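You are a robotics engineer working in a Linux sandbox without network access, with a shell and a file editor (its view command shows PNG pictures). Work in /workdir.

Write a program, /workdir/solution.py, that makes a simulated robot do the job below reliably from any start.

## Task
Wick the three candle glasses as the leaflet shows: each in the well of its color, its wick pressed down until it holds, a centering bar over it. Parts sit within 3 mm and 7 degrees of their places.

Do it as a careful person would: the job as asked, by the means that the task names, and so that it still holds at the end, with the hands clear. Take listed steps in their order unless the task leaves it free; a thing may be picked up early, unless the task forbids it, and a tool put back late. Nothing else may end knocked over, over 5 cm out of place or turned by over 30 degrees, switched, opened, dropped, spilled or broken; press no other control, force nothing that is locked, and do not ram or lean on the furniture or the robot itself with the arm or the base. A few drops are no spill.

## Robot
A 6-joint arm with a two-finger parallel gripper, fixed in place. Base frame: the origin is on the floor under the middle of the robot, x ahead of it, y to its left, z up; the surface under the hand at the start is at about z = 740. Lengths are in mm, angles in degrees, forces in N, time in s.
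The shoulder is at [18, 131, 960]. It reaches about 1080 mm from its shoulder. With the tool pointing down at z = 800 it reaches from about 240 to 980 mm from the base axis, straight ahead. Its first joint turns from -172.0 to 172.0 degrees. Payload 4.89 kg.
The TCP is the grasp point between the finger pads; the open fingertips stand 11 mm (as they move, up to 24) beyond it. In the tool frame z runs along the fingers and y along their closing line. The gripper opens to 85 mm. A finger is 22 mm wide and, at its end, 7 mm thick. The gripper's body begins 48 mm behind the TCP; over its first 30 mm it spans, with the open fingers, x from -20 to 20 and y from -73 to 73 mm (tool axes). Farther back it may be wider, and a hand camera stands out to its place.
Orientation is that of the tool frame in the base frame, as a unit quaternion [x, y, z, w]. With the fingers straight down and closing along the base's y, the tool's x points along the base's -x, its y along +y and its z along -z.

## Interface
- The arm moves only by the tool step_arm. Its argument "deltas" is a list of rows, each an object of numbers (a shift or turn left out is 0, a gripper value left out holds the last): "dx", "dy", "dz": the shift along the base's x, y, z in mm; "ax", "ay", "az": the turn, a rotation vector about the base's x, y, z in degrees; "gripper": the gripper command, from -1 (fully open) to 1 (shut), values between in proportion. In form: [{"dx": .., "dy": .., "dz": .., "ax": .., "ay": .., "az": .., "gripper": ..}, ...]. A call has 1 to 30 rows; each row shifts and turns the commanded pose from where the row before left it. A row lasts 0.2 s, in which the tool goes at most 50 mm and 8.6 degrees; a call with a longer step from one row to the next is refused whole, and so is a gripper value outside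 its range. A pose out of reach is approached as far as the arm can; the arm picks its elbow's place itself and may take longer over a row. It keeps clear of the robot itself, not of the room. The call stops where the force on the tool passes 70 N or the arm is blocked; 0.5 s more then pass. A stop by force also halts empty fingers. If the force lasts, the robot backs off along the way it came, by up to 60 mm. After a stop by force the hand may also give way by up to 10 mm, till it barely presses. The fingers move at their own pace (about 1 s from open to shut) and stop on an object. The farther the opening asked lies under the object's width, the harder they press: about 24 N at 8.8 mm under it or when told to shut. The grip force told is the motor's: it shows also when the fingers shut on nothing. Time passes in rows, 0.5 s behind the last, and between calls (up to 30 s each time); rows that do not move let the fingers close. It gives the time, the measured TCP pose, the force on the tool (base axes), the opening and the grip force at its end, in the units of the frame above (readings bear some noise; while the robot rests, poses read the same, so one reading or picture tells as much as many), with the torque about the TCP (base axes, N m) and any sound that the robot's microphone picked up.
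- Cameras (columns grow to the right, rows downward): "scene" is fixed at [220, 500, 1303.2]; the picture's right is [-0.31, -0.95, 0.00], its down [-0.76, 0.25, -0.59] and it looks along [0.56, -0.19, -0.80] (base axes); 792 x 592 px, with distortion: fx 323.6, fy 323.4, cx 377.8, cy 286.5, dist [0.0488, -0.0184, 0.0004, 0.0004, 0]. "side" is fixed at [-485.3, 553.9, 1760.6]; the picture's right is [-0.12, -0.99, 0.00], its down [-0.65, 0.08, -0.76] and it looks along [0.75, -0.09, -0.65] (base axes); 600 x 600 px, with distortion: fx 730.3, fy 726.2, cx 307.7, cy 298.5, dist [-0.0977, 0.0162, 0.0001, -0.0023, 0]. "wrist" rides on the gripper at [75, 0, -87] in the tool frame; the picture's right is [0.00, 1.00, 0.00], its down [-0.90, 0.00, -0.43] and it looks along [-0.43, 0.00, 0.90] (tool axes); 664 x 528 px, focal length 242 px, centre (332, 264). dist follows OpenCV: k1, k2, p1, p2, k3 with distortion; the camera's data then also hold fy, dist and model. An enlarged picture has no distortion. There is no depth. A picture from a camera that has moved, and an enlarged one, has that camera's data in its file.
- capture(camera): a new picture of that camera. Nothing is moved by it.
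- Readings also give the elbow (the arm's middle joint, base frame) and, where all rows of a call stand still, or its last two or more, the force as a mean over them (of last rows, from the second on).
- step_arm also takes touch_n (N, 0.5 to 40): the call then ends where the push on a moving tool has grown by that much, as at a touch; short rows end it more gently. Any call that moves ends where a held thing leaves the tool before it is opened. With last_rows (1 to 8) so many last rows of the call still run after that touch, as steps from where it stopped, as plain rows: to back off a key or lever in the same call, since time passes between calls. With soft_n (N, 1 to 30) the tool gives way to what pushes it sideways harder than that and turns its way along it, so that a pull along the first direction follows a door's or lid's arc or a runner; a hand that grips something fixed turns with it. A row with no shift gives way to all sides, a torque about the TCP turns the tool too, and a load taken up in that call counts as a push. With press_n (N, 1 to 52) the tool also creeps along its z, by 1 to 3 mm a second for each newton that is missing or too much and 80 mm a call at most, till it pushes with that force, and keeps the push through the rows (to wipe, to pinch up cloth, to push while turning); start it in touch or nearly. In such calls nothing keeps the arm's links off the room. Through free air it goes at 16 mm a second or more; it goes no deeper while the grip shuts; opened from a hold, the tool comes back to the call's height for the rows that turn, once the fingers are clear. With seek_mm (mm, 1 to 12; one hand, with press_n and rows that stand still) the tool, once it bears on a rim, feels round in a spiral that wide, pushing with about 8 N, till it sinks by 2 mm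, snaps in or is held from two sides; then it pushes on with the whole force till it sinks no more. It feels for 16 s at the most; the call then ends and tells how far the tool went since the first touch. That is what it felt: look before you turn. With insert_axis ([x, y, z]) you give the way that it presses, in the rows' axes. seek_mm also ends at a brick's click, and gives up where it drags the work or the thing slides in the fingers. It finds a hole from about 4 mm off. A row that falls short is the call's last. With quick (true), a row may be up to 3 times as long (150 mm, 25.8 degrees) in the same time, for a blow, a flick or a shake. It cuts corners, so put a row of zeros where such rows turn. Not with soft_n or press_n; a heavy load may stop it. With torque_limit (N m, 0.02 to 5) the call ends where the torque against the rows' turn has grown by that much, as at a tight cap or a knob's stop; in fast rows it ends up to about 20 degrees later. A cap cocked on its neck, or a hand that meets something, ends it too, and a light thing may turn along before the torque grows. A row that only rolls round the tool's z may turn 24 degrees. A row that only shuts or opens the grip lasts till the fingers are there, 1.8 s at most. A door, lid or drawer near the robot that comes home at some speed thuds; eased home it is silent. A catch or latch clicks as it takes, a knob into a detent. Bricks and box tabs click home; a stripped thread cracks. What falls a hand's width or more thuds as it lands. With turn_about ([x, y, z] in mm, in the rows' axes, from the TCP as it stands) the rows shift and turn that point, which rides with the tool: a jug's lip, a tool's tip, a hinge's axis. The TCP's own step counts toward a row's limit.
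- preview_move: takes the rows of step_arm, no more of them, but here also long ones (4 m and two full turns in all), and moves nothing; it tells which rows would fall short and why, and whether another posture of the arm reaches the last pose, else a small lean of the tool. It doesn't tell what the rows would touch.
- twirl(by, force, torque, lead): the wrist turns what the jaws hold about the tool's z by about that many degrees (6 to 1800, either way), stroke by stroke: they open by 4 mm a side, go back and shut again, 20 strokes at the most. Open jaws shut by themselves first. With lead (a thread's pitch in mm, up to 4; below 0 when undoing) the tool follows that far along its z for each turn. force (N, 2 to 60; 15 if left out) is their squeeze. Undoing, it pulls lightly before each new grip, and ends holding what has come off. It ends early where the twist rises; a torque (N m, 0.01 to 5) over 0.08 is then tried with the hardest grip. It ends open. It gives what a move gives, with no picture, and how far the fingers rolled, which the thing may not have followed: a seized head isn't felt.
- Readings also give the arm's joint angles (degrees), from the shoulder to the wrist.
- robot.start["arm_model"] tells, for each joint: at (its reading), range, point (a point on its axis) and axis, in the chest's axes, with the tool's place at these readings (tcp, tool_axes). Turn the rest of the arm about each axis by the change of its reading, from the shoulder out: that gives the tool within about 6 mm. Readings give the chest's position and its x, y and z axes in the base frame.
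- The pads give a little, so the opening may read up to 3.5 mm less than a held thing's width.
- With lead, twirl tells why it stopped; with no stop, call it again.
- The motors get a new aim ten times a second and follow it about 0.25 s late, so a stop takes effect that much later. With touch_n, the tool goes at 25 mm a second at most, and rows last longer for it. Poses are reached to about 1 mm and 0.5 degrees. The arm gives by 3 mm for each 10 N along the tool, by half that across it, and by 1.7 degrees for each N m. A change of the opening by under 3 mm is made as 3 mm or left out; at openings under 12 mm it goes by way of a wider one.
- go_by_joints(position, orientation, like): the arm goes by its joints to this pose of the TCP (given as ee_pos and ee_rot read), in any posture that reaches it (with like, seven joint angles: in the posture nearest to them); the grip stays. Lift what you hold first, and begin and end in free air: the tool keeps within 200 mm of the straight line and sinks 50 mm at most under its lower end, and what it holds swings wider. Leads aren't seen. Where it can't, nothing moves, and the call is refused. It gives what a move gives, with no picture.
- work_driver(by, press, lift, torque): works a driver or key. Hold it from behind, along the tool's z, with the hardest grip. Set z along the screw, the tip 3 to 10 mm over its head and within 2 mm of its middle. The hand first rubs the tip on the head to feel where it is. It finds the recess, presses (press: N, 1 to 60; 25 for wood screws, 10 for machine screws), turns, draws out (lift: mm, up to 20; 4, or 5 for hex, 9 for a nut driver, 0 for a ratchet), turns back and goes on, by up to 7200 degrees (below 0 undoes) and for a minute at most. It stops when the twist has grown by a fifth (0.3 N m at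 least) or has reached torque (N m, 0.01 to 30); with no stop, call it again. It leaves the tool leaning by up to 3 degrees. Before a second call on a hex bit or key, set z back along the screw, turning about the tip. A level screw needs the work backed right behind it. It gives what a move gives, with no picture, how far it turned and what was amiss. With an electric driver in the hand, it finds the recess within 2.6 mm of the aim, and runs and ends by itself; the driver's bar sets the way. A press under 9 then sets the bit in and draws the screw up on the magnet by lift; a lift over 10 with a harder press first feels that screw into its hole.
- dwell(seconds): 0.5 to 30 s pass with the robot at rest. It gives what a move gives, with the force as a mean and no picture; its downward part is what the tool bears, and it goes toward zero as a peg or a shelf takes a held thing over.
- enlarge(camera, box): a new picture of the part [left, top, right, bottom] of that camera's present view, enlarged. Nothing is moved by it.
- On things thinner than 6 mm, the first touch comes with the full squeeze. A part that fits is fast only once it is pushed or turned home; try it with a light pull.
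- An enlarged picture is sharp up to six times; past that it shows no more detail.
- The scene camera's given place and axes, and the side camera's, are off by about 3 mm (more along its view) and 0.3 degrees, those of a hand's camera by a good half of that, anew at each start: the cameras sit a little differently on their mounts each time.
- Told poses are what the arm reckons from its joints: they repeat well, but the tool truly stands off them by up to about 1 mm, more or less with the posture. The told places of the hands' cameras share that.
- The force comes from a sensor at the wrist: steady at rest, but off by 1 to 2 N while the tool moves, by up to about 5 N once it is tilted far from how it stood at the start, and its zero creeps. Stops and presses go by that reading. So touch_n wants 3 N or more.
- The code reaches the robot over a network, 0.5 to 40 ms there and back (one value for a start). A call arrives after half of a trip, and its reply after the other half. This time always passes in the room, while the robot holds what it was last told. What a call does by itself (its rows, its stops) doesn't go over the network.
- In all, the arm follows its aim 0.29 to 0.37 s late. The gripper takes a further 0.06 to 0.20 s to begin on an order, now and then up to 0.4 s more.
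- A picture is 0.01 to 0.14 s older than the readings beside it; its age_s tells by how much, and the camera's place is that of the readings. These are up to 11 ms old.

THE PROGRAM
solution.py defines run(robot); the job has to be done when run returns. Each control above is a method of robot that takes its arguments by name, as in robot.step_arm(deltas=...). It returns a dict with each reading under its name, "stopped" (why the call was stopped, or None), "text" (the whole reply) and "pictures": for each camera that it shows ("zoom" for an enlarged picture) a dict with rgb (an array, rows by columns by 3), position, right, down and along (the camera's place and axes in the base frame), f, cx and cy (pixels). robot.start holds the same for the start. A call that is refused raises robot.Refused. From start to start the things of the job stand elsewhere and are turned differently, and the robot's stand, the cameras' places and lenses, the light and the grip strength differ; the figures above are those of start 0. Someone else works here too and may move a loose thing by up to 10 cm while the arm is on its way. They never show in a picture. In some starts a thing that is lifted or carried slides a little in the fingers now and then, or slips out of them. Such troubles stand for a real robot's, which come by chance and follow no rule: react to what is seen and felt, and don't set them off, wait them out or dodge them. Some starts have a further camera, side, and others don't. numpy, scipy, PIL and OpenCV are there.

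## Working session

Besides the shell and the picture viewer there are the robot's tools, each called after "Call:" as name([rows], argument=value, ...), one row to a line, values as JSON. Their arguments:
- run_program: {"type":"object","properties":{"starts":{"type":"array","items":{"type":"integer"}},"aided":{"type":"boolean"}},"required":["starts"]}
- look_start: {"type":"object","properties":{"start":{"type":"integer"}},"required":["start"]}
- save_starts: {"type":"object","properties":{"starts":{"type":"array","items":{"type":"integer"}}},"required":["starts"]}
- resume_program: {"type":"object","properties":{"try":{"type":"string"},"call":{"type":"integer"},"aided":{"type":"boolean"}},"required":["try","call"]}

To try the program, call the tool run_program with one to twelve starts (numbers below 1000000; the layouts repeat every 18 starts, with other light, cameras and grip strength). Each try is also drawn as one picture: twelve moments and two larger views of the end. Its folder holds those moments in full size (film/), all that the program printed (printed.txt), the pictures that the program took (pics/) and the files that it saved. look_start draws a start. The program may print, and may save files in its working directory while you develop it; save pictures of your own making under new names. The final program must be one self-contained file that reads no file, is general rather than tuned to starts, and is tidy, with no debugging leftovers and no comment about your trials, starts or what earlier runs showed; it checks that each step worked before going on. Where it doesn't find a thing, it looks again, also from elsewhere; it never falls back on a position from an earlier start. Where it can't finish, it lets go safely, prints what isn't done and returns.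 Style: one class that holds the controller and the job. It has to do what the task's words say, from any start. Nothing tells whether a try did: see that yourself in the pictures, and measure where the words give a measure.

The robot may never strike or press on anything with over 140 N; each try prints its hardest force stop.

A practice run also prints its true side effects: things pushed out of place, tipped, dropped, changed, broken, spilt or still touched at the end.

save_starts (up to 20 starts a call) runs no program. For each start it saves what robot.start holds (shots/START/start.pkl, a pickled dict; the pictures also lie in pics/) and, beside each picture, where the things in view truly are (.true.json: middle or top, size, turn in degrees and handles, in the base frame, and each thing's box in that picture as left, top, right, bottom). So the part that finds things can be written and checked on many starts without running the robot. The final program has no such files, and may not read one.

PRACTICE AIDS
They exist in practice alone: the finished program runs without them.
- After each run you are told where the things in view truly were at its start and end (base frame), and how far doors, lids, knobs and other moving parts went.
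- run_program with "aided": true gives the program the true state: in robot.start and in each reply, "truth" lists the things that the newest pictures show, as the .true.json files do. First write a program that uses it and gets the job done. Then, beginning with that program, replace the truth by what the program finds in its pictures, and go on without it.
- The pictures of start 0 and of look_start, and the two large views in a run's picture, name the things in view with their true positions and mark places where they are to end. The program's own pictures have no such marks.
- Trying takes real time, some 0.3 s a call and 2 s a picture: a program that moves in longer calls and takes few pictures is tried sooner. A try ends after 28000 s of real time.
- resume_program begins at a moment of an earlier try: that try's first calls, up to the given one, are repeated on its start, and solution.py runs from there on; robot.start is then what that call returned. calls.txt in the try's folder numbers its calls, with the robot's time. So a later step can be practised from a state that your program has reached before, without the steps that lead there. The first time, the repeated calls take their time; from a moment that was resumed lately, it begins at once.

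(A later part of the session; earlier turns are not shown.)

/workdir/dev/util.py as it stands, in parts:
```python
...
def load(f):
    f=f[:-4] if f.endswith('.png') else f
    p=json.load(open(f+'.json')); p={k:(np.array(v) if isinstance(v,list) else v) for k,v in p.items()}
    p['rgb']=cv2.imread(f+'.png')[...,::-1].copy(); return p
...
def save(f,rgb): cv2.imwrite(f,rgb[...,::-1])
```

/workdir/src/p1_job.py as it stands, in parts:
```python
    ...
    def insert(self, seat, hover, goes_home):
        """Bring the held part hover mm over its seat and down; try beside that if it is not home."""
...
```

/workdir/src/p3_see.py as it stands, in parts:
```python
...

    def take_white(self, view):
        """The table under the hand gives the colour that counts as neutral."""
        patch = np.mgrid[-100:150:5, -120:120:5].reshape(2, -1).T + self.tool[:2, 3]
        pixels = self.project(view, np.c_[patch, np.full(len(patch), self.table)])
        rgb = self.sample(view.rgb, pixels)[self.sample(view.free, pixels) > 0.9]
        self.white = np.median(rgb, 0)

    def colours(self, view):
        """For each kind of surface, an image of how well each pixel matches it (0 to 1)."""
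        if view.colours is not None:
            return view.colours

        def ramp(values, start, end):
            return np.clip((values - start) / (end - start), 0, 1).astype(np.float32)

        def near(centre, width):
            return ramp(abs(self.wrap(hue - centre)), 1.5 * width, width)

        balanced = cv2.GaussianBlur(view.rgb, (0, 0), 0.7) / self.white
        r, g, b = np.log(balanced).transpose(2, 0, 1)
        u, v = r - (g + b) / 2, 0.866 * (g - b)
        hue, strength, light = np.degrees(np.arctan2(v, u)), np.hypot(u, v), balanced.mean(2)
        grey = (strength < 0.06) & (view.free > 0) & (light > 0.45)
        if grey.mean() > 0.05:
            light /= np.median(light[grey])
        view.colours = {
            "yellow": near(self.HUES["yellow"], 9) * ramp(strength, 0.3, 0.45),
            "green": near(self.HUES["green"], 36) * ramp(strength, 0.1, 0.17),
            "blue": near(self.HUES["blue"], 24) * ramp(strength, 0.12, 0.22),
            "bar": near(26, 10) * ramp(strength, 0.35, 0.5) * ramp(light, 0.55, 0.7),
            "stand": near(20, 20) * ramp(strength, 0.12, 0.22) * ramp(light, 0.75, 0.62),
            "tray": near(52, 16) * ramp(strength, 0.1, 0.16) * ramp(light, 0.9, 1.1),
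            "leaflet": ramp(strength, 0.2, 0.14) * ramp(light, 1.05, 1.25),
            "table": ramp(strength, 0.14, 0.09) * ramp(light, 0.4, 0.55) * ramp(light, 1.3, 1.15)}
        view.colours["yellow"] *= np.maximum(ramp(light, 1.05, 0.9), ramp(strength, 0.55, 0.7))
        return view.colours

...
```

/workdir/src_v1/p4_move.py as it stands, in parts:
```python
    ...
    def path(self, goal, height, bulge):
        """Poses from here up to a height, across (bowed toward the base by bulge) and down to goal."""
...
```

```bash
cd /workdir && ls shots | wc -l && cat > dev/t_expo.py <<'EOF'
import pickle, sys, glob, numpy as np
sys.path.insert(0,'/workdir')
from types import SimpleNamespace
import importlib.util
src=''.join(open(f).read() for f in sorted(glob.glob('/workdir/src/p*.py')))
ns={}; exec(src,ns); C=ns['CandleWicker']
rows=[]
for d in sorted(glob.glob('/workdir/shots/*'),key=lambda s:int(s.split('/')[-1])):
    st=pickle.load(open(d+'/start.pkl','rb'))
    c=C(SimpleNamespace(start=st))
    rgb=st['pictures']['wrist']['rgb']
    sc=st['pictures']['scene']['rgb']
    rows.append((c.white.mean(),int(d.split('/')[-1]),c.white.round(), (rgb.max(2)>=254).mean(), (rgb.min(2)>=250).mean(), np.median(sc), (sc.max(2)>=254).mean()))
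for r in sorted(rows,key=lambda r:r[0]): print("%5.0f %4d %s sat %.2f allsat %.2f scene %.0f %.2f"%r)
EOF
python3 dev/t_expo.py
```

```text
98
   97  262 [112. 101.  79.] sat 0.00 allsat 0.00 scene 123 0.00
  108  243 [127. 113.  86.] sat 0.00 allsat 0.00 scene 141 0.02
  112  272 [134. 116.  88.] sat 0.00 allsat 0.00 scene 126 0.00
  118    4 [118. 120. 116.] sat 0.00 allsat 0.00 scene 104 0.00
  123   14 [125. 122. 121.] sat 0.00 allsat 0.00 scene 128 0.00
  127  223 [131. 129. 122.] sat 0.00 allsat 0.00 scene 115 0.00
  129  257 [137. 128. 122.] sat 0.00 allsat 0.00 scene 123 0.00
  130  218 [151. 135. 103.] sat 0.02 allsat 0.00 scene 124 0.00
  131  220 [133. 132. 127.] sat 0.00 allsat 0.00 scene 125 0.00
  131  275 [134. 133. 127.] sat 0.00 allsat 0.00 scene 116 0.00
  131  267 [136. 133. 125.] sat 0.00 allsat 0.00 scene 95 0.04
  133  241 [133. 132. 132.] sat 0.00 allsat 0.00 scene 139 0.00
  133  249 [133. 134. 131.] sat 0.00 allsat 0.00 scene 85 0.00
  133  239 [141. 133. 125.] sat 0.00 allsat 0.00 scene 137 0.01
  133    3 [135. 134. 131.] sat 0.00 allsat 0.00 scene 123 0.00
  133   17 [134. 134. 132.] sat 0.00 allsat 0.00 scene 126 0.00
  134  261 [137. 134. 130.] sat 0.00 allsat 0.00 scene 119 0.00
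  135  259 [136. 135. 134.] sat 0.00 allsat 0.00 scene 112 0.00
  136  238 [134. 137. 137.] sat 0.00 allsat 0.00 scene 111 0.00
  137  237 [140. 138. 133.] sat 0.01 allsat 0.00 scene 148 0.06
  137  274 [135. 139. 138.] sat 0.00 allsat 0.00 scene 130 0.00
  137  233 [135. 135. 141.] sat 0.00 allsat 0.00 scene 119 0.00
  138  201 [148. 139. 127.] sat 0.00 allsat 0.00 scene 98 0.00
  138  264 [145. 139. 131.] sat 0.00 allsat 0.00 scene 133 0.01
  139  260 [145. 139. 132.] sat 0.00 allsat 0.00 scene 115 0.02
  139  213 [144. 139. 134.] sat 0.00 allsat 0.00 scene 133 0.01
  139  205 [140. 140. 138.] sat 0.00 allsat 0.00 scene 146 0.02
  139  265 [140. 141. 137.] sat 0.00 allsat 0.00 scene 119 0.00
  140  266 [140. 141. 138.] sat 0.00 allsat 0.00 scene 127 0.00
  140   13 [150. 140. 130.] sat 0.01 allsat 0.00 scene 97 0.02
  140  225 [142. 141. 137.] sat 0.00 allsat 0.00 scene 125 0.00
  140  228 [147. 142. 132.] sat 0.01 allsat 0.00 scene 86 0.00
  140    5 [137. 142. 142.] sat 0.00 allsat 0.00 scene 123 0.00
  141  226 [141. 142. 139.] sat 0.00 allsat 0.00 scene 109 0.00
  141  219 [147. 143. 133.] sat 0.00 allsat 0.00 scene 115 0.00
  141  269 [146. 142. 135.] sat 0.00 allsat 0.00 scene 96 0.00
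  141  215 [141. 142. 140.] sat 0.00 allsat 0.00 scene 148 0.07
  142  210 [147. 145. 135.] sat 0.01 allsat 0.00 scene 114 0.00
  143  206 [144. 144. 141.] sat 0.00 allsat 0.00 scene 98 0.00
  143  229 [139. 144. 146.] sat 0.00 allsat 0.00 scene 129 0.00
  144  246 [147. 144. 140.] sat 0.00 allsat 0.00 scene 143 0.01
  144  242 [141. 145. 146.] sat 0.00 allsat 0.00 scene 107 0.00
  144  252 [143. 145. 145.] sat 0.00 allsat 0.00 scene 113 0.00
  145  258 [145. 146. 143.] sat 0.00 allsat 0.00 scene 97 0.00
  145  254 [145. 145. 144.] sat 0.00 allsat 0.00 scene 123 0.00
  145   11 [145. 147. 144.] sat 0.00 allsat 0.00 scene 104 0.00
  145   16 [146. 146. 144.] sat 0.01 allsat 0.00 scene 117 0.00
  146  250 [149. 150. 137.] sat 0.01 allsat 0.00 scene 114 0.08
  146  245 [153. 149. 137.] sat 0.02 allsat 0.00 scene 94 0.00
  147  251 [146. 146. 148.] sat 0.00 allsat 0.00 scene 119 0.00
  148  271 [151. 149. 143.] sat 0.00 allsat 0.00 scene 132 0.01
  148  247 [147. 148. 148.] sat 0.00 allsat 0.00 scene 146 0.01
  148  234 [152. 148. 143.] sat 0.00 allsat 0.00 scene 117 0.00
  148  105 [150. 149. 145.] sat 0.00 allsat 0.00 scene 127 0.00
  148  202 [150. 150. 145.] sat 0.00 allsat 0.00 scene 95 0.00
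  149    7 [149. 150. 148.] sat 0.00 allsat 0.00 scene 120 0.00
  149  231 [149. 149. 149.] sat 0.00 allsat 0.00 scene 99 0.00
  150    9 [149. 150. 150.] sat 0.00 allsat 0.00 scene 117 0.00
  151   15 [162. 150. 140.] sat 0.06 allsat 0.00 scene 135 0.01
  151  256 [148. 152. 152.] sat 0.00 allsat 0.00 scene 124 0.00
  151  208 [153. 152. 149.] sat 0.01 allsat 0.00 scene 74 0.00
  152    8 [165. 151. 140.] sat 0.02 allsat 0.00 scene 125 0.00
  152  212 [149. 153. 155.] sat 0.00 allsat 0.00 scene 128 0.00
  152    1 [155. 153. 149.] sat 0.01 allsat 0.00 scene 107 0.00
  154  244 [158. 155. 147.] sat 0.01 allsat 0.00 scene 117 0.00
  154  276 [151. 156. 154.] sat 0.00 allsat 0.00 scene 94 0.00
  154  230 [160. 153. 149.] sat 0.03 allsat 0.00 scene 127 0.00
  154   10 [160. 155. 148.] sat 0.01 allsat 0.00 scene 111 0.00
  156  277 [161. 156. 149.] sat 0.01 allsat 0.00 scene 97 0.00
  156  270 [167. 155. 146.] sat 0.02 allsat 0.00 scene 122 0.01
  157  200 [162. 158. 150.] sat 0.01 allsat 0.00 scene 120 0.00
  157  207 [158. 157. 155.] sat 0.02 allsat 0.00 scene 123 0.00
  157  273 [153. 158. 161.] sat 0.02 allsat 0.00 scene 120 0.00
  157  203 [154. 161. 157.] sat 0.00 allsat 0.00 scene 132 0.00
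  158  224 [156. 161. 158.] sat 0.00 allsat 0.00 scene 115 0.00
  158  255 [159. 159. 157.] sat 0.00 allsat 0.00 scene 130 0.01
  159  227 [162. 160. 156.] sat 0.01 allsat 0.00 scene 125 0.00
  160  211 [161. 160. 159.] sat 0.01 allsat 0.00 scene 121 0.00
  160  217 [160. 162. 160.] sat 0.01 allsat 0.00 scene 97 0.04
  162    6 [163. 163. 162.] sat 0.01 allsat 0.00 scene 103 0.01
  163  240 [162. 164. 163.] sat 0.02 allsat 0.00 scene 114 0.00
  163  268 [168. 164. 158.] sat 0.02 allsat 0.00 scene 135 0.03
  164  214 [165. 164. 162.] sat 0.01 allsat 0.00 scene 121 0.00
  165   12 [165. 166. 164.] sat 0.02 allsat 0.00 scene 86 0.00
  166  209 [163. 166. 168.] sat 0.01 allsat 0.00 scene 109 0.00
  166  263 [170. 166. 162.] sat 0.01 allsat 0.00 scene 100 0.01
  168  236 [173. 168. 163.] sat 0.02 allsat 0.00 scene 125 0.00
  169    0 [174. 169. 163.] sat 0.02 allsat 0.00 scene 132 0.00
  170  232 [175. 170. 165.] sat 0.01 allsat 0.00 scene 127 0.00
  170  222 [169. 172. 170.] sat 0.02 allsat 0.00 scene 117 0.00
  170  235 [171. 172. 168.] sat 0.01 allsat 0.00 scene 122 0.00
  175    2 [176. 175. 174.] sat 0.02 allsat 0.00 scene 130 0.00
  176  216 [180. 177. 171.] sat 0.03 allsat 0.00 scene 125 0.00
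  182  221 [182. 183. 180.] sat 0.02 allsat 0.00 scene 115 0.00
  184  253 [182. 185. 184.] sat 0.05 allsat 0.00 scene 122 0.00
  188  248 [192. 188. 183.] sat 0.03 allsat 0.01 scene 133 0.01
  189  204 [194. 190. 183.] sat 0.02 allsat 0.01 scene 109 0.00
  258  109 [259. 259. 258.] sat 0.40 allsat 0.25 scene 92 0.00
```

```bash
cd /workdir && cat mont.py; ls shots/262 shots/262/pics; rm -f m.png; python3 - <<'EOF'
import pickle, numpy as np, cv2
from PIL import Image
ims=[]
for n in (262,243,218,4,204,109):
    st=pickle.load(open(f'/workdir/shots/{n}/start.pkl','rb'))
    im=np.ascontiguousarray(st['pictures']['wrist']['rgb']).copy()
    cv2.putText(im,str(n),(10,30),0,1,(255,0,0),2)
    ims.append(cv2.resize(im,(600,477)))
Image.fromarray(np.vstack([np.hstack(ims[:3]),np.hstack(ims[3:])])).save('m.png')
EOF
```

```text
import sys,cv2,numpy as np
def mont(files,out,cols=3,w=640):
    ims=[]
    for f in files:
        im=cv2.imread(f) if isinstance(f,str) else f
        im=cv2.resize(im,(w,int(w*im.shape[0]/im.shape[1])),interpolation=cv2.INTER_AREA if im.shape[1]>w else cv2.INTER_CUBIC)
        if isinstance(f,str): cv2.putText(im,f.split('/')[-1][:-4],(3,14),0,0.5,(255,0,255),1)
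        ims.append(im)
    h=max(i.shape[0] for i in ims)
    ims=[np.pad(i,((0,h-i.shape[0]),(0,0),(0,0))) for i in ims]
    while len(ims)%cols: ims.append(np.zeros_like(ims[0]))
    cv2.imwrite(out,np.vstack([np.hstack(ims[i:i+cols]) for i in range(0,len(ims),cols)]))
if __name__=='__main__':
    mont(sys.argv[4:],sys.argv[1],int(sys.argv[2]),int(sys.argv[3]))
shots/262:
pics
start.pkl

shots/262/pics:
000_scene.json
000_scene.png
000_scene.true.json
000_side.json
000_side.png
000_side.true.json
000_wrist.json
000_wrist.png
000_wrist.true.json
```

View /workdir/m.png

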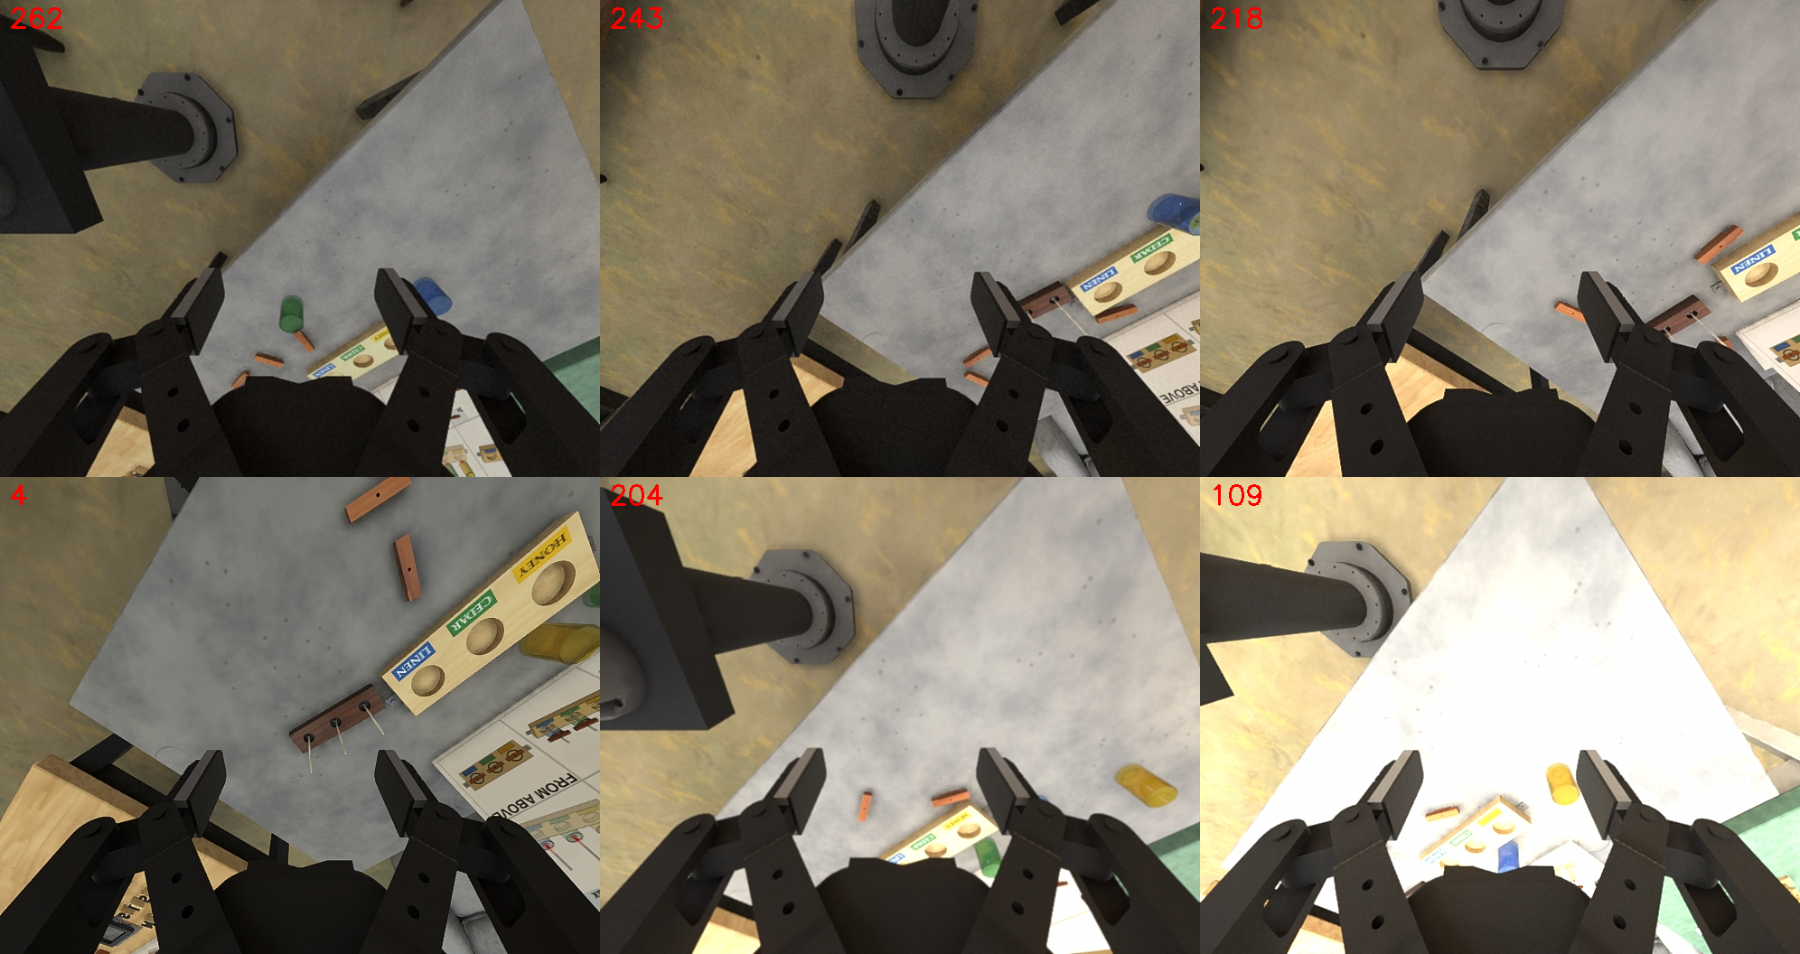

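```bash
cd /workdir && ls runs/021_start109/pics | head -30; rm -f m.png; python3 mont.py m.png 3 600 $(ls runs/021_start109/pics/*wrist*.png | head -5) $(ls runs/021_start109/pics/*scene*.png | head -1); cat runs/021_start109/pics/000_wrist.json
```

```text
000_scene.json
000_scene.png
000_side.json
000_side.png
000_wrist.json
000_wrist.png
004_wrist.json
004_wrist.png
006_wrist.json
006_wrist.png
009_wrist.json
009_wrist.png
{"position": [25.1, 615.0, 1112.9], "right": [-0.0005, 1.0, 0.0026], "down": [0.9038, -0.0006, 0.428], "along": [0.428, 0.0026, -0.9038], "f": 242.2, "cx": 332.0, "cy": 264.0, "age_s": 0.119}
```

View /workdir/m.png

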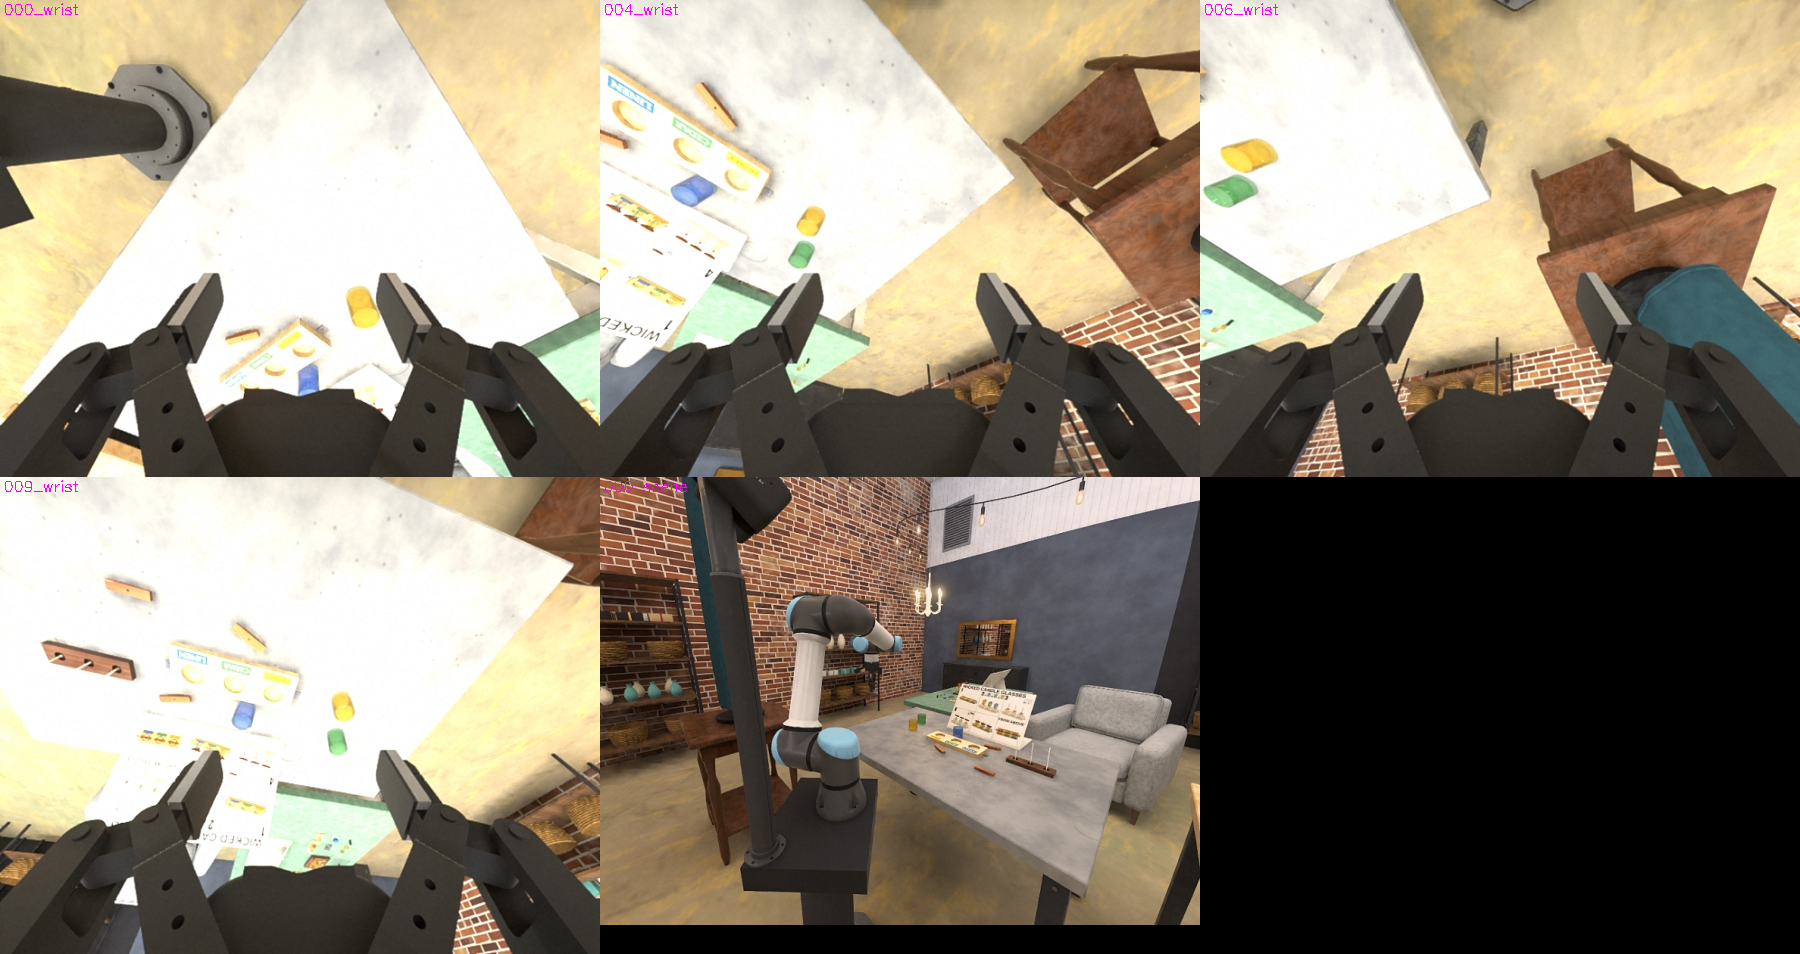

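Call:
save_starts(starts=[300,301,302,303,304,305,306,307,308,309,310,311,312,313,314,315,316,317,318,319])

```text
shots/300: start.pkl, pics/000_scene.true.json, pics/000_wrist.true.json, pics/000_side.true.json
shots/301: start.pkl, pics/000_scene.true.json, pics/000_wrist.true.json, pics/000_side.true.json
shots/302: start.pkl, pics/000_scene.true.json, pics/000_wrist.true.json, pics/000_side.true.json
shots/303: start.pkl, pics/000_scene.true.json, pics/000_wrist.true.json, pics/000_side.true.json
shots/304: start.pkl, pics/000_scene.true.json, pics/000_wrist.true.json, pics/000_side.true.json
shots/305: start.pkl, pics/000_scene.true.json, pics/000_wrist.true.json, pics/000_side.true.json
shots/306: start.pkl, pics/000_scene.true.json, pics/000_wrist.true.json, pics/000_side.true.json
shots/307: start.pkl, pics/000_scene.true.json, pics/000_wrist.true.json, pics/000_side.true.json
shots/308: start.pkl, pics/000_scene.true.json, pics/000_wrist.true.json, pics/000_side.true.json
shots/309: start.pkl, pics/000_scene.true.json, pics/000_wrist.true.json, pics/000_side.true.json
shots/310: start.pkl, pics/000_scene.true.json, pics/000_wrist.true.json, pics/000_side.true.json
shots/311: start.pkl, pics/000_scene.true.json, pics/000_wrist.true.json, pics/000_side.true.json
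shots/312: start.pkl, pics/000_scene.true.json, pics/000_wrist.true.json, pics/000_side.true.json
shots/313: start.pkl, pics/000_scene.true.json, pics/000_wrist.true.json, pics/000_side.true.json
shots/314: start.pkl, pics/000_scene.true.json, pics/000_wrist.true.json, pics/000_side.true.json
shots/315: start.pkl, pics/000_scene.true.json, pics/000_wrist.true.json, pics/000_side.true.json
shots/316: start.pkl, pics/000_scene.true.json, pics/000_wrist.true.json, pics/000_side.true.json
shots/317: start.pkl, pics/000_scene.true.json, pics/000_wrist.true.json, pics/000_side.true.json
shots/318: start.pkl, pics/000_scene.true.json, pics/000_wrist.true.json, pics/000_side.true.json
shots/319: start.pkl, pics/000_scene.true.json, pics/000_wrist.true.json, pics/000_side.true.json
```

Call:
save_starts(starts=[320,321,322,323,324,325,326,327,328,329,330,331,332,333,334,335,336,337,338,339])

```text
shots/320: start.pkl, pics/000_scene.true.json, pics/000_wrist.true.json, pics/000_side.true.json
shots/321: start.pkl, pics/000_scene.true.json, pics/000_wrist.true.json, pics/000_side.true.json
shots/322: start.pkl, pics/000_scene.true.json, pics/000_wrist.true.json, pics/000_side.true.json
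shots/323: start.pkl, pics/000_scene.true.json, pics/000_wrist.true.json, pics/000_side.true.json
shots/324: start.pkl, pics/000_scene.true.json, pics/000_wrist.true.json, pics/000_side.true.json
shots/325: start.pkl, pics/000_scene.true.json, pics/000_wrist.true.json, pics/000_side.true.json
shots/326: start.pkl, pics/000_scene.true.json, pics/000_wrist.true.json, pics/000_side.true.json
shots/327: start.pkl, pics/000_scene.true.json, pics/000_wrist.true.json, pics/000_side.true.json
shots/328: start.pkl, pics/000_scene.true.json, pics/000_wrist.true.json, pics/000_side.true.json
shots/329: start.pkl, pics/000_scene.true.json, pics/000_wrist.true.json, pics/000_side.true.json
shots/330: start.pkl, pics/000_scene.true.json, pics/000_wrist.true.json, pics/000_side.true.json
shots/331: start.pkl, pics/000_scene.true.json, pics/000_wrist.true.json, pics/000_side.true.json
shots/332: start.pkl, pics/000_scene.true.json, pics/000_wrist.true.json, pics/000_side.true.json
shots/333: start.pkl, pics/000_scene.true.json, pics/000_wrist.true.json, pics/000_side.true.json
shots/334: start.pkl, pics/000_scene.true.json, pics/000_wrist.true.json, pics/000_side.true.json
shots/335: start.pkl, pics/000_scene.true.json, pics/000_wrist.true.json, pics/000_side.true.json
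shots/336: start.pkl, pics/000_scene.true.json, pics/000_wrist.true.json, pics/000_side.true.json
shots/337: start.pkl, pics/000_scene.true.json, pics/000_wrist.true.json, pics/000_side.true.json
shots/338: start.pkl, pics/000_scene.true.json, pics/000_wrist.true.json, pics/000_side.true.json
shots/339: start.pkl, pics/000_scene.true.json, pics/000_wrist.true.json, pics/000_side.true.json
```

Call:
save_starts(starts=[340,341,342,343,344,345,346,347,348,349,350,351,352,353,354,355,356,357,358,359])

```text
shots/340: start.pkl, pics/000_scene.true.json, pics/000_wrist.true.json, pics/000_side.true.json
shots/341: start.pkl, pics/000_scene.true.json, pics/000_wrist.true.json, pics/000_side.true.json
shots/342: start.pkl, pics/000_scene.true.json, pics/000_wrist.true.json, pics/000_side.true.json
shots/343: start.pkl, pics/000_scene.true.json, pics/000_wrist.true.json, pics/000_side.true.json
shots/344: start.pkl, pics/000_scene.true.json, pics/000_wrist.true.json, pics/000_side.true.json
shots/345: start.pkl, pics/000_scene.true.json, pics/000_wrist.true.json, pics/000_side.true.json
shots/346: start.pkl, pics/000_scene.true.json, pics/000_wrist.true.json, pics/000_side.true.json
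shots/347: start.pkl, pics/000_scene.true.json, pics/000_wrist.true.json, pics/000_side.true.json
shots/348: start.pkl, pics/000_scene.true.json, pics/000_wrist.true.json, pics/000_side.true.json
shots/349: start.pkl, pics/000_scene.true.json, pics/000_wrist.true.json, pics/000_side.true.json
shots/350: start.pkl, pics/000_scene.true.json, pics/000_wrist.true.json, pics/000_side.true.json
shots/351: start.pkl, pics/000_scene.true.json, pics/000_wrist.true.json, pics/000_side.true.json
shots/352: start.pkl, pics/000_scene.true.json, pics/000_wrist.true.json, pics/000_side.true.json
shots/353: start.pkl, pics/000_scene.true.json, pics/000_wrist.true.json, pics/000_side.true.json
shots/354: start.pkl, pics/000_scene.true.json, pics/000_wrist.true.json, pics/000_side.true.json
shots/355: start.pkl, pics/000_scene.true.json, pics/000_wrist.true.json, pics/000_side.true.json
shots/356: start.pkl, pics/000_scene.true.json, pics/000_wrist.true.json, pics/000_side.true.json
shots/357: start.pkl, pics/000_scene.true.json, pics/000_wrist.true.json, pics/000_side.true.json
shots/358: start.pkl, pics/000_scene.true.json, pics/000_wrist.true.json, pics/000_side.true.json
shots/359: start.pkl, pics/000_scene.true.json, pics/000_wrist.true.json, pics/000_side.true.json
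```

Call:
save_starts(starts=[360,361,362,363,364,365,366,367,368,369,370,371,372,373,374,375,376,377,378,379])

```text
shots/360: start.pkl, pics/000_scene.true.json, pics/000_wrist.true.json, pics/000_side.true.json
shots/361: start.pkl, pics/000_scene.true.json, pics/000_wrist.true.json, pics/000_side.true.json
shots/362: start.pkl, pics/000_scene.true.json, pics/000_wrist.true.json, pics/000_side.true.json
shots/363: start.pkl, pics/000_scene.true.json, pics/000_wrist.true.json, pics/000_side.true.json
shots/364: start.pkl, pics/000_scene.true.json, pics/000_wrist.true.json, pics/000_side.true.json
shots/365: start.pkl, pics/000_scene.true.json, pics/000_wrist.true.json, pics/000_side.true.json
shots/366: start.pkl, pics/000_scene.true.json, pics/000_wrist.true.json, pics/000_side.true.json
shots/367: start.pkl, pics/000_scene.true.json, pics/000_wrist.true.json, pics/000_side.true.json
shots/368: start.pkl, pics/000_scene.true.json, pics/000_wrist.true.json, pics/000_side.true.json
shots/369: start.pkl, pics/000_scene.true.json, pics/000_wrist.true.json, pics/000_side.true.json
shots/370: start.pkl, pics/000_scene.true.json, pics/000_wrist.true.json, pics/000_side.true.json
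shots/371: start.pkl, pics/000_scene.true.json, pics/000_wrist.true.json, pics/000_side.true.json
shots/372: start.pkl, pics/000_scene.true.json, pics/000_wrist.true.json, pics/000_side.true.json
shots/373: start.pkl, pics/000_scene.true.json, pics/000_wrist.true.json, pics/000_side.true.json
shots/374: start.pkl, pics/000_scene.true.json, pics/000_wrist.true.json, pics/000_side.true.json
shots/375: start.pkl, pics/000_scene.true.json, pics/000_wrist.true.json, pics/000_side.true.json
shots/376: start.pkl, pics/000_scene.true.json, pics/000_wrist.true.json, pics/000_side.true.json
shots/377: start.pkl, pics/000_scene.true.json, pics/000_wrist.true.json, pics/000_side.true.json
shots/378: start.pkl, pics/000_scene.true.json, pics/000_wrist.true.json, pics/000_side.true.json
shots/379: start.pkl, pics/000_scene.true.json, pics/000_wrist.true.json, pics/000_side.true.json
```

Call:
save_starts(starts=[380,381,382,383,384,385,386,387,388,389,390,391,392,393,394,395,396,397,398,399])

```text
shots/380: start.pkl, pics/000_scene.true.json, pics/000_wrist.true.json, pics/000_side.true.json
shots/381: start.pkl, pics/000_scene.true.json, pics/000_wrist.true.json, pics/000_side.true.json
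shots/382: start.pkl, pics/000_scene.true.json, pics/000_wrist.true.json, pics/000_side.true.json
shots/383: start.pkl, pics/000_scene.true.json, pics/000_wrist.true.json, pics/000_side.true.json
shots/384: start.pkl, pics/000_scene.true.json, pics/000_wrist.true.json, pics/000_side.true.json
shots/385: start.pkl, pics/000_scene.true.json, pics/000_wrist.true.json, pics/000_side.true.json
shots/386: start.pkl, pics/000_scene.true.json, pics/000_wrist.true.json, pics/000_side.true.json
shots/387: start.pkl, pics/000_scene.true.json, pics/000_wrist.true.json, pics/000_side.true.json
shots/388: start.pkl, pics/000_scene.true.json, pics/000_wrist.true.json, pics/000_side.true.json
shots/389: start.pkl, pics/000_scene.true.json, pics/000_wrist.true.json, pics/000_side.true.json
shots/390: start.pkl, pics/000_scene.true.json, pics/000_wrist.true.json, pics/000_side.true.json
shots/391: start.pkl, pics/000_scene.true.json, pics/000_wrist.true.json, pics/000_side.true.json
shots/392: start.pkl, pics/000_scene.true.json, pics/000_wrist.true.json, pics/000_side.true.json
shots/393: start.pkl, pics/000_scene.true.json, pics/000_wrist.true.json, pics/000_side.true.json
shots/394: start.pkl, pics/000_scene.true.json, pics/000_wrist.true.json, pics/000_side.true.json
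shots/395: start.pkl, pics/000_scene.true.json, pics/000_wrist.true.json, pics/000_side.true.json
shots/396: start.pkl, pics/000_scene.true.json, pics/000_wrist.true.json, pics/000_side.true.json
shots/397: start.pkl, pics/000_scene.true.json, pics/000_wrist.true.json, pics/000_side.true.json
shots/398: start.pkl, pics/000_scene.true.json, pics/000_wrist.true.json, pics/000_side.true.json
shots/399: start.pkl, pics/000_scene.true.json, pics/000_wrist.true.json, pics/000_side.true.json
```

```bash
cd /workdir && cp -r src src_v4 && python3 - <<'EOF'
import re
p='/workdir/src/p3_see.py'
s=open(p).read()
old=s[s.index('    def take_white(self, view):'):s.index('    def colours(self, view):')]
new='''    def take_white(self, view):
        """The table's grey counts as neutral. It is the commonest of the light, greyish colours."""
        rgb = view.rgb[(view.free > 0) & (view.rgb.mean(2) > 85)]
        self.white = np.ones(3)
        for spread in (0.1, 0.06, 0.04, 0.03):
            tint = np.log(rgb / self.white).std(1)
            self.white = np.median(rgb[tint <= max(spread, np.percentile(tint, 10))], 0)

'''
s=s.replace(old,new)
open(p,'w').write(s)
EOF
python3 dev/t_expo.py > /tmp/expo.txt; head -8 /tmp/expo.txt; tail -14 /tmp/expo.txt; python3 - <<'EOF'
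import re,numpy as np
rows=[(int(l.split()[1]),np.array([float(x) for x in re.findall(r'\d+\.',l[l.index('['):l.index(']')])])) for l in open('/tmp/expo.txt')]
rb=sorted((round(float(np.log(w[0]/w[2])),3),n) for n,w in rows); print(rb[:4],rb[-10:])
EOF
```

```text
  119  345 [124. 120. 113.] sat 0.00 allsat 0.00 scene 116 0.00
  121    4 [121. 123. 118.] sat 0.00 allsat 0.00 scene 104 0.00
  121  374 [122. 123. 118.] sat 0.00 allsat 0.00 scene 117 0.00
  123   14 [126. 122. 120.] sat 0.00 allsat 0.00 scene 128 0.00
  123  302 [128. 124. 118.] sat 0.00 allsat 0.00 scene 102 0.01
  127  223 [131. 129. 122.] sat 0.00 allsat 0.00 scene 115 0.00
  128  395 [127. 129. 127.] sat 0.00 allsat 0.00 scene 115 0.00
  128  397 [128. 129. 126.] sat 0.00 allsat 0.00 scene 90 0.00
  173  362 [178. 173. 167.] sat 0.02 allsat 0.00 scene 135 0.01
  174  263 [179. 174. 168.] sat 0.01 allsat 0.00 scene 100 0.01
  174  352 [187. 173. 162.] sat 0.01 allsat 0.00 scene 119 0.00
  175  317 [179. 176. 169.] sat 0.07 allsat 0.00 scene 127 0.00
  176  358 [181. 175. 171.] sat 0.00 allsat 0.00 scene 132 0.02
  176    2 [178. 176. 174.] sat 0.02 allsat 0.00 scene 130 0.00
  176  253 [175. 177. 176.] sat 0.05 allsat 0.00 scene 122 0.00
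  176  396 [175. 176. 177.] sat 0.01 allsat 0.00 scene 103 0.01
  178  314 [182. 178. 174.] sat 0.01 allsat 0.00 scene 137 0.00
  183  360 [184. 183. 182.] sat 0.05 allsat 0.01 scene 123 0.00
  191  248 [196. 191. 185.] sat 0.03 allsat 0.01 scene 133 0.01
  192  204 [198. 193. 185.] sat 0.02 allsat 0.01 scene 109 0.00
  220  364 [223. 220. 218.] sat 0.03 allsat 0.02 scene 127 0.01
  258  109 [259. 258. 257.] sat 0.40 allsat 0.25 scene 92 0.00
[(-0.05, 273), (-0.038, 313), (-0.037, 233), (-0.035, 229)] [(0.129, 257), (0.141, 334), (0.144, 352), (0.149, 270), (0.152, 15), (0.16, 201), (0.173, 337), (0.178, 8), (0.192, 336), (0.236, 350)]
```

```bash
cd /workdir && cat dev/debug.py; cat runs/021_start105/log.txt | head -30; ls runs/021_start105/pics; grep -h "^mount" runs/02[01]*/log.txt | cut -c1-150 | head -40
```

```text
import pickle, traceback, time
np.set_printoptions(precision=1, suppress=True, linewidth=200)
class Tap:
    def __init__(s, r): s.r = r; s.start = r.start; s.Refused = r.Refused; s.n = 0; s.truth = r.start.get('truth'); s.t = 0; s.gf = 0
    def __getattr__(s, name):
        def f(**kw):
            out = getattr(s.r, name)(**kw); s.n += 1
            s.t = out.get('time_s', s.t); s.gf = out.get('grip_force', s.gf)
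            if out.get('pictures') and 'truth' in out: s.truth = out['truth']; s.watch()
            odd = [l[:70] for l in out['text'].split('\n') if l.split(':')[0] not in ('time_s','ee_pos','ee_rot','ft_force','torque','gripper_width','grip_force','joint angles','elbow','chest position','chest axes','mean force') and not l.startswith('joints allow')] if name not in ('capture','enlarge') else []
            if odd: print('  .' if 'as was asked' in out['text'] and len(odd) == 1 else '  !', s.n, odd, out.get('ee_pos'), out.get('gripper_width'), out.get('ft_force'))
            return out
        return f
    def watch(s):
        last = s.__dict__.setdefault('last', list(s.start.get('truth') or []))
        for t in s.truth:
            same = [o for o in last if o['name'] == t['name']]
            if not any(np.linalg.norm(np.subtract(t['centre'], o['centre'])) < 1.8 and abs(t['tilt'] - o['tilt']) < 2 for o in same):
                loc = CandleWicker.apply(np.linalg.inv(s.j.tool), t['centre'])
                if same and not (s.j.held and np.linalg.norm(loc) < 80): print('    T', s.n, t['name'].replace('candle ', ''), t['centre'], 'tilt', t['tilt'], 'yaw', t['yaw'])
                last.append(t)
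class Dbg(CandleWicker):
    def __init__(s, r):
        s.log = []; r.j = s; s.events = []; super().__init__(r)
    def near(s, kind, pose):
        T = [t for t in (s.robot.truth or []) if kind in t['name'] and not (kind == 'wick' and t['name'] != 'candle wick')]
        if not T: return ''
        h = {'bar': 7, 'wick': 55.5, 'stand': 9}.get(kind, 33); c = s.apply(pose, (0, 0, h))
        t = min(T, key=lambda t: np.linalg.norm(c - t['centre']))
        return 'est-true %s tilt %s yaw %s' % (c - t['centre'], t['tilt'], t['yaw'])
    def rec(s, views, kind, pose, out, q, dof):
        s.log.append(dict(n=s.robot.n, kind=kind, start=pose, out=out, q=q, tool=s.tool, opening=s.opening, mount=s.mount, table=s.table, white=s.white, truth=s.robot.truth, nv=len(views), dof=dof))
    def fit(s, views, kind, pose, vary, spreads, *a, **k):
        out, q = super().fit(views, kind, pose, vary, spreads, *a, **k)
        if not s.held:
            s.rec(views, kind, pose, out, q, len(spreads))
            if views[0].lens[0, 0] > 250 and a[0][-1] < 2 and len(spreads) != 6:
                print('  f', s.robot.n, kind, len(spreads), 'q %.2f' % q, out[:3, 3], 'moved', out[:3, 3] - pose[:3, 3], s.near(kind, out))
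        return out, q
    def fit_in_hand(s, view, kind, start):
        out, q = super().fit_in_hand(view, kind, start); s.rec([view], kind, start, out, q, -1)
        d = out[:3, 3] - start[:3, 3]; a = np.linalg.norm(s.turn_between(start, out))
        print('  SLID' if np.linalg.norm(d) > 3 or a > 2.5 else '  h', s.robot.n, kind, 't %.0f q %.2f' % (s.robot.t, q), 'at', out[:3, 3].round(), 'moved', d, '%.1f deg' % a, s.near(kind, out), 'w', s.opening, 'gf', s.robot.gf)
        return out, q
    def find_in_space(s, views, thing, last, radius):
        P, q = super().find_in_space(views, thing, last, radius)
        print('R', s.robot.n, thing.kind, 'r', radius, 'q %.2f' % q, 'mid', s.apply(P, s.middle(thing.kind)), 'tilt %.0f' % s.tilt(P), s.near(thing.kind, P)); return P, q
    def calibrate(s):
        out = super().calibrate(); print('mount', s.mount[:3, 3], 'table %.2f' % s.table); return out
    def find_layout(s):
        super().find_layout(); print('map', [(t.kind, t.pose[:2, 3].round().astype(int).tolist()) for t in s.things if t.kind != 'wick'])
    def plan_grasp(s, thing, *a, **k):
        g = super().plan_grasp(thing, *a, **k)
        if g: print('G', s.robot.n, 't', s.robot.t, thing.kind, thing.pose[:3, 3], 'lean %.0f roll %.0f open %.0f' % (np.degrees(np.arccos(min(1, -g.tool[2, 2]))), s.posture(g.tool).roll, g.opening))
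        return g
    def press_down(s, goal, *a, **k):
        n = s.robot.n; out = super().press_down(goal, *a, **k); print('  p', s.robot.n, 'off', s.tool[:3, 3] - goal[:3, 3], 'F', s.force - s.idle_force, 'calls', s.robot.n - n, s.sounds); return out
def run(robot):
    import contextlib, io
    buf = io.StringIO(); t0 = time.process_time()
    with contextlib.redirect_stdout(buf):
        j = Dbg(Tap(robot))
        try: j.run()
        except Exception: print(traceback.format_exc()[-900:])
    pickle.dump(j.log, open('log.pkl', 'wb')); open('log.txt', 'w').write(buf.getvalue())
    print('cpu %.0f' % (time.process_time() - t0), buf.getvalue().strip().split('\n')[-1][:150])
  f 21 tray 10 q 0.59 [587.1 375.3 739.9] moved [ 0.7 -0.3 -0.1] 
Stopped: the tray could not be measured.
Not done: yellow glass, green glass, blue glass, yellow wick, green wick, blue wick, yellow bar, green bar, blue bar.
000_scene.json
000_scene.png
000_side.json
000_side.png
000_wrist.json
000_wrist.png
003_wrist.json
003_wrist.png
006_wrist.json
006_wrist.png
008_wrist.json
008_wrist.png
011_wrist.json
011_wrist.png
014_zoom.json
014_zoom.png
017_zoom.json
017_zoom.png
018_wrist.json
018_wrist.png
020_zoom.json
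020_zoom.png
023_zoom.json
023_zoom.png
024_wrist.json
024_wrist.png
027_zoom.json
027_zoom.png
mount [-0.6  1.6  0.9] table 739.24
mount [-0.9  0.3 -2.5] table 739.93
mount [-1.1 -0.2 -2.6] table 738.90
mount [ 0.1  0.5 -0.2] table 738.98
mount [ 1.2 -1.8  3.1] table 740.57
mount [-1.2 -0.3  0.2] table 738.64
mount [1.3 1.1 0.8] table 739.26
mount [ 0.6  0.8 -3.1] table 739.32
mount [ 0.8  0.3 -1.8] table 739.43
mount [ 0.4 -0.1  6.6] table 738.47
mount [ 0.8 -0.7 -1.5] table 739.96
mount [ 0.9 -0.2 -2.5] table 739.89
mount [-1.2  0.3  3.3] table 738.62
mount [ 1.2  1.2 -2.8] table 739.57
```

```bash
cd /workdir && cat dev/offline.py dev/showfit.py; for r in runs/02[01]*; do grep -h "f .* tray" $r/log.txt | tail -1 | cut -c1-120; done
```

```text
import sys; sys.path.insert(0,'/workdir/dev'); sys.path.insert(0,'/workdir')
import glob,pickle,time,json
import numpy as np,cv2
np.set_printoptions(precision=2,suppress=True,linewidth=160)
def build():
    src=''.join(open(f).read() for f in sorted(glob.glob('/workdir/src/p*.py')))
    ns={'OPT':{**dict(a=0,b=.8,floor=0,nomask=1,post=3,win=15,step=1,share=.25),**eval('dict(%s)'%__import__('os').environ.get('OPT',''))}}; exec(compile(src,'sol','exec'),ns); return ns['CandleWicker'],ns
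CW,ns=build()
from types import SimpleNamespace as NS
MOUNT=CW.pose((75,0,-87),np.array([[0,1,0],[-0.9028,0,-0.43],[-0.43,0,0.9028]]).T)
def bare(white=None):
    j=CW.__new__(CW); j.mount=np.eye(4); j.table=740.; j.things=[]; j.opening=85.; j.scores=[]; j.white=white; return j
def view_of(j,p,opening=85):
    j.opening=opening
    j.tool=CW.pose(p['position'],np.c_[p['right'],p['down'],p['along']])@np.linalg.inv(MOUNT); return j.make_view(p)
def draw(j,v,things,scale=1):
    im=np.clip(v.rgb-4,0,255).astype(np.uint8)[...,::-1].copy(); im[v.free==0]=im[v.free==0]//2+np.array([60,0,60],np.uint8)
    im=cv2.resize(im,None,fx=scale,fy=scale,interpolation=cv2.INTER_CUBIC)
    for k,P in things:
        for l in j.outlines(v,k,P):
            cv2.polylines(im,[(((j.project(v,j.apply(P,l))+.5)*scale-.5)*16).round().astype(np.int32)],True,(0,0,255),1,cv2.LINE_AA,4)
    return im
import sys; sys.path.insert(0,'/workdir/dev'); sys.path.insert(0,'/workdir')
from offline import *
from util import load
from mont import mont
def picmap(run):
    calls=[l.split() for l in open(f'/workdir/runs/{run}/calls.txt')]
    ns=[int(c[0]) for c in calls if c[3] in('capture','enlarge')]
    fs=[f for f in sorted(glob.glob(f'/workdir/runs/{run}/pics/*.png'),key=lambda f:int(f.split('/')[-1].split('_')[0])) if not f.split('/')[-1].startswith('000')]
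    return dict(zip(ns,fs))
def entries(run,ns=None):
    pm=picmap(run)
    for e in pickle.load(open(f'/workdir/runs/{run}/log.pkl','rb')):
        if e['nv']!=1 or (ns and e['n'] not in ns) or e['n'] not in pm: continue
        j=bare(e['white']); j.mount=e['mount']; j.table=e['table']; j.tool=e['tool']; j.opening=e['opening']
        yield e,j,j.make_view(load(pm[e['n']]))
if __name__=='__main__':
    ims=[]
    for e,j,v in entries(sys.argv[1],[int(a) for a in sys.argv[2:]]):
        ims.append(draw(j,v,[(e['kind'],e['out'])]))
        ims.append(cv2.cvtColor(np.clip(j.contrast(v,e['kind'])*200+50,0,255).astype(np.uint8),cv2.COLOR_GRAY2BGR))
    mont(ims,'/workdir/m.png',4,480)
  f 21 tray 10 q 0.98 [550.7 409.9 739.2] moved [ 2.2  1.9 -0.8] 
  f 21 tray 10 q 1.00 [658.1 586.3 739.9] moved [-0.7 -1.5 -0.1] 
  f 21 tray 10 q 0.96 [623.1 550.7 738.9] moved [ 1.7 -0.4 -1.1] 
  f 21 tray 10 q 1.00 [551.6 552.  739. ] moved [ 2.6  1.2 -1. ] 
  f 21 tray 10 q 1.00 [552.1 692.4 740.6] moved [-2.8 -4.   0.6] 
  f 21 tray 10 q 0.97 [481.6 621.2 738.6] moved [-1.9  2.5 -1.4] 
  f 21 tray 10 q 1.00 [516.1 445.8 739.3] moved [-0.4  1.3 -0.7] 
  f 21 tray 10 q 1.00 [551.3 410.1 739.3] moved [-1.1  2.3 -0.7] 
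  f 21 tray 10 q 1.00 [480.4 551.8 739.4] moved [-3.1  1.2 -0.6] 
  f 21 tray 10 q 0.59 [587.1 375.3 739.9] moved [ 0.7 -0.3 -0.1] 
  f 21 tray 10 q 0.99 [656.5 587.3 738.5] moved [ 1.2  4.4 -1.5] 
  f 21 tray 10 q 0.99 [587.5 445.8 740. ] moved [-0.8  1.5 -0. ] 
  f 21 tray 10 q 1.00 [587.2 587.5 739.9] moved [-2.2  2.7 -0.1] 
  f 23 tray 10 q 0.98 [623.9 552.1 738.6] moved [ 2.   0.3 -1.4] 
  f 21 tray 10 q 1.00 [517.  445.  739.6] moved [-0.3  3.8 -0.4] 
```

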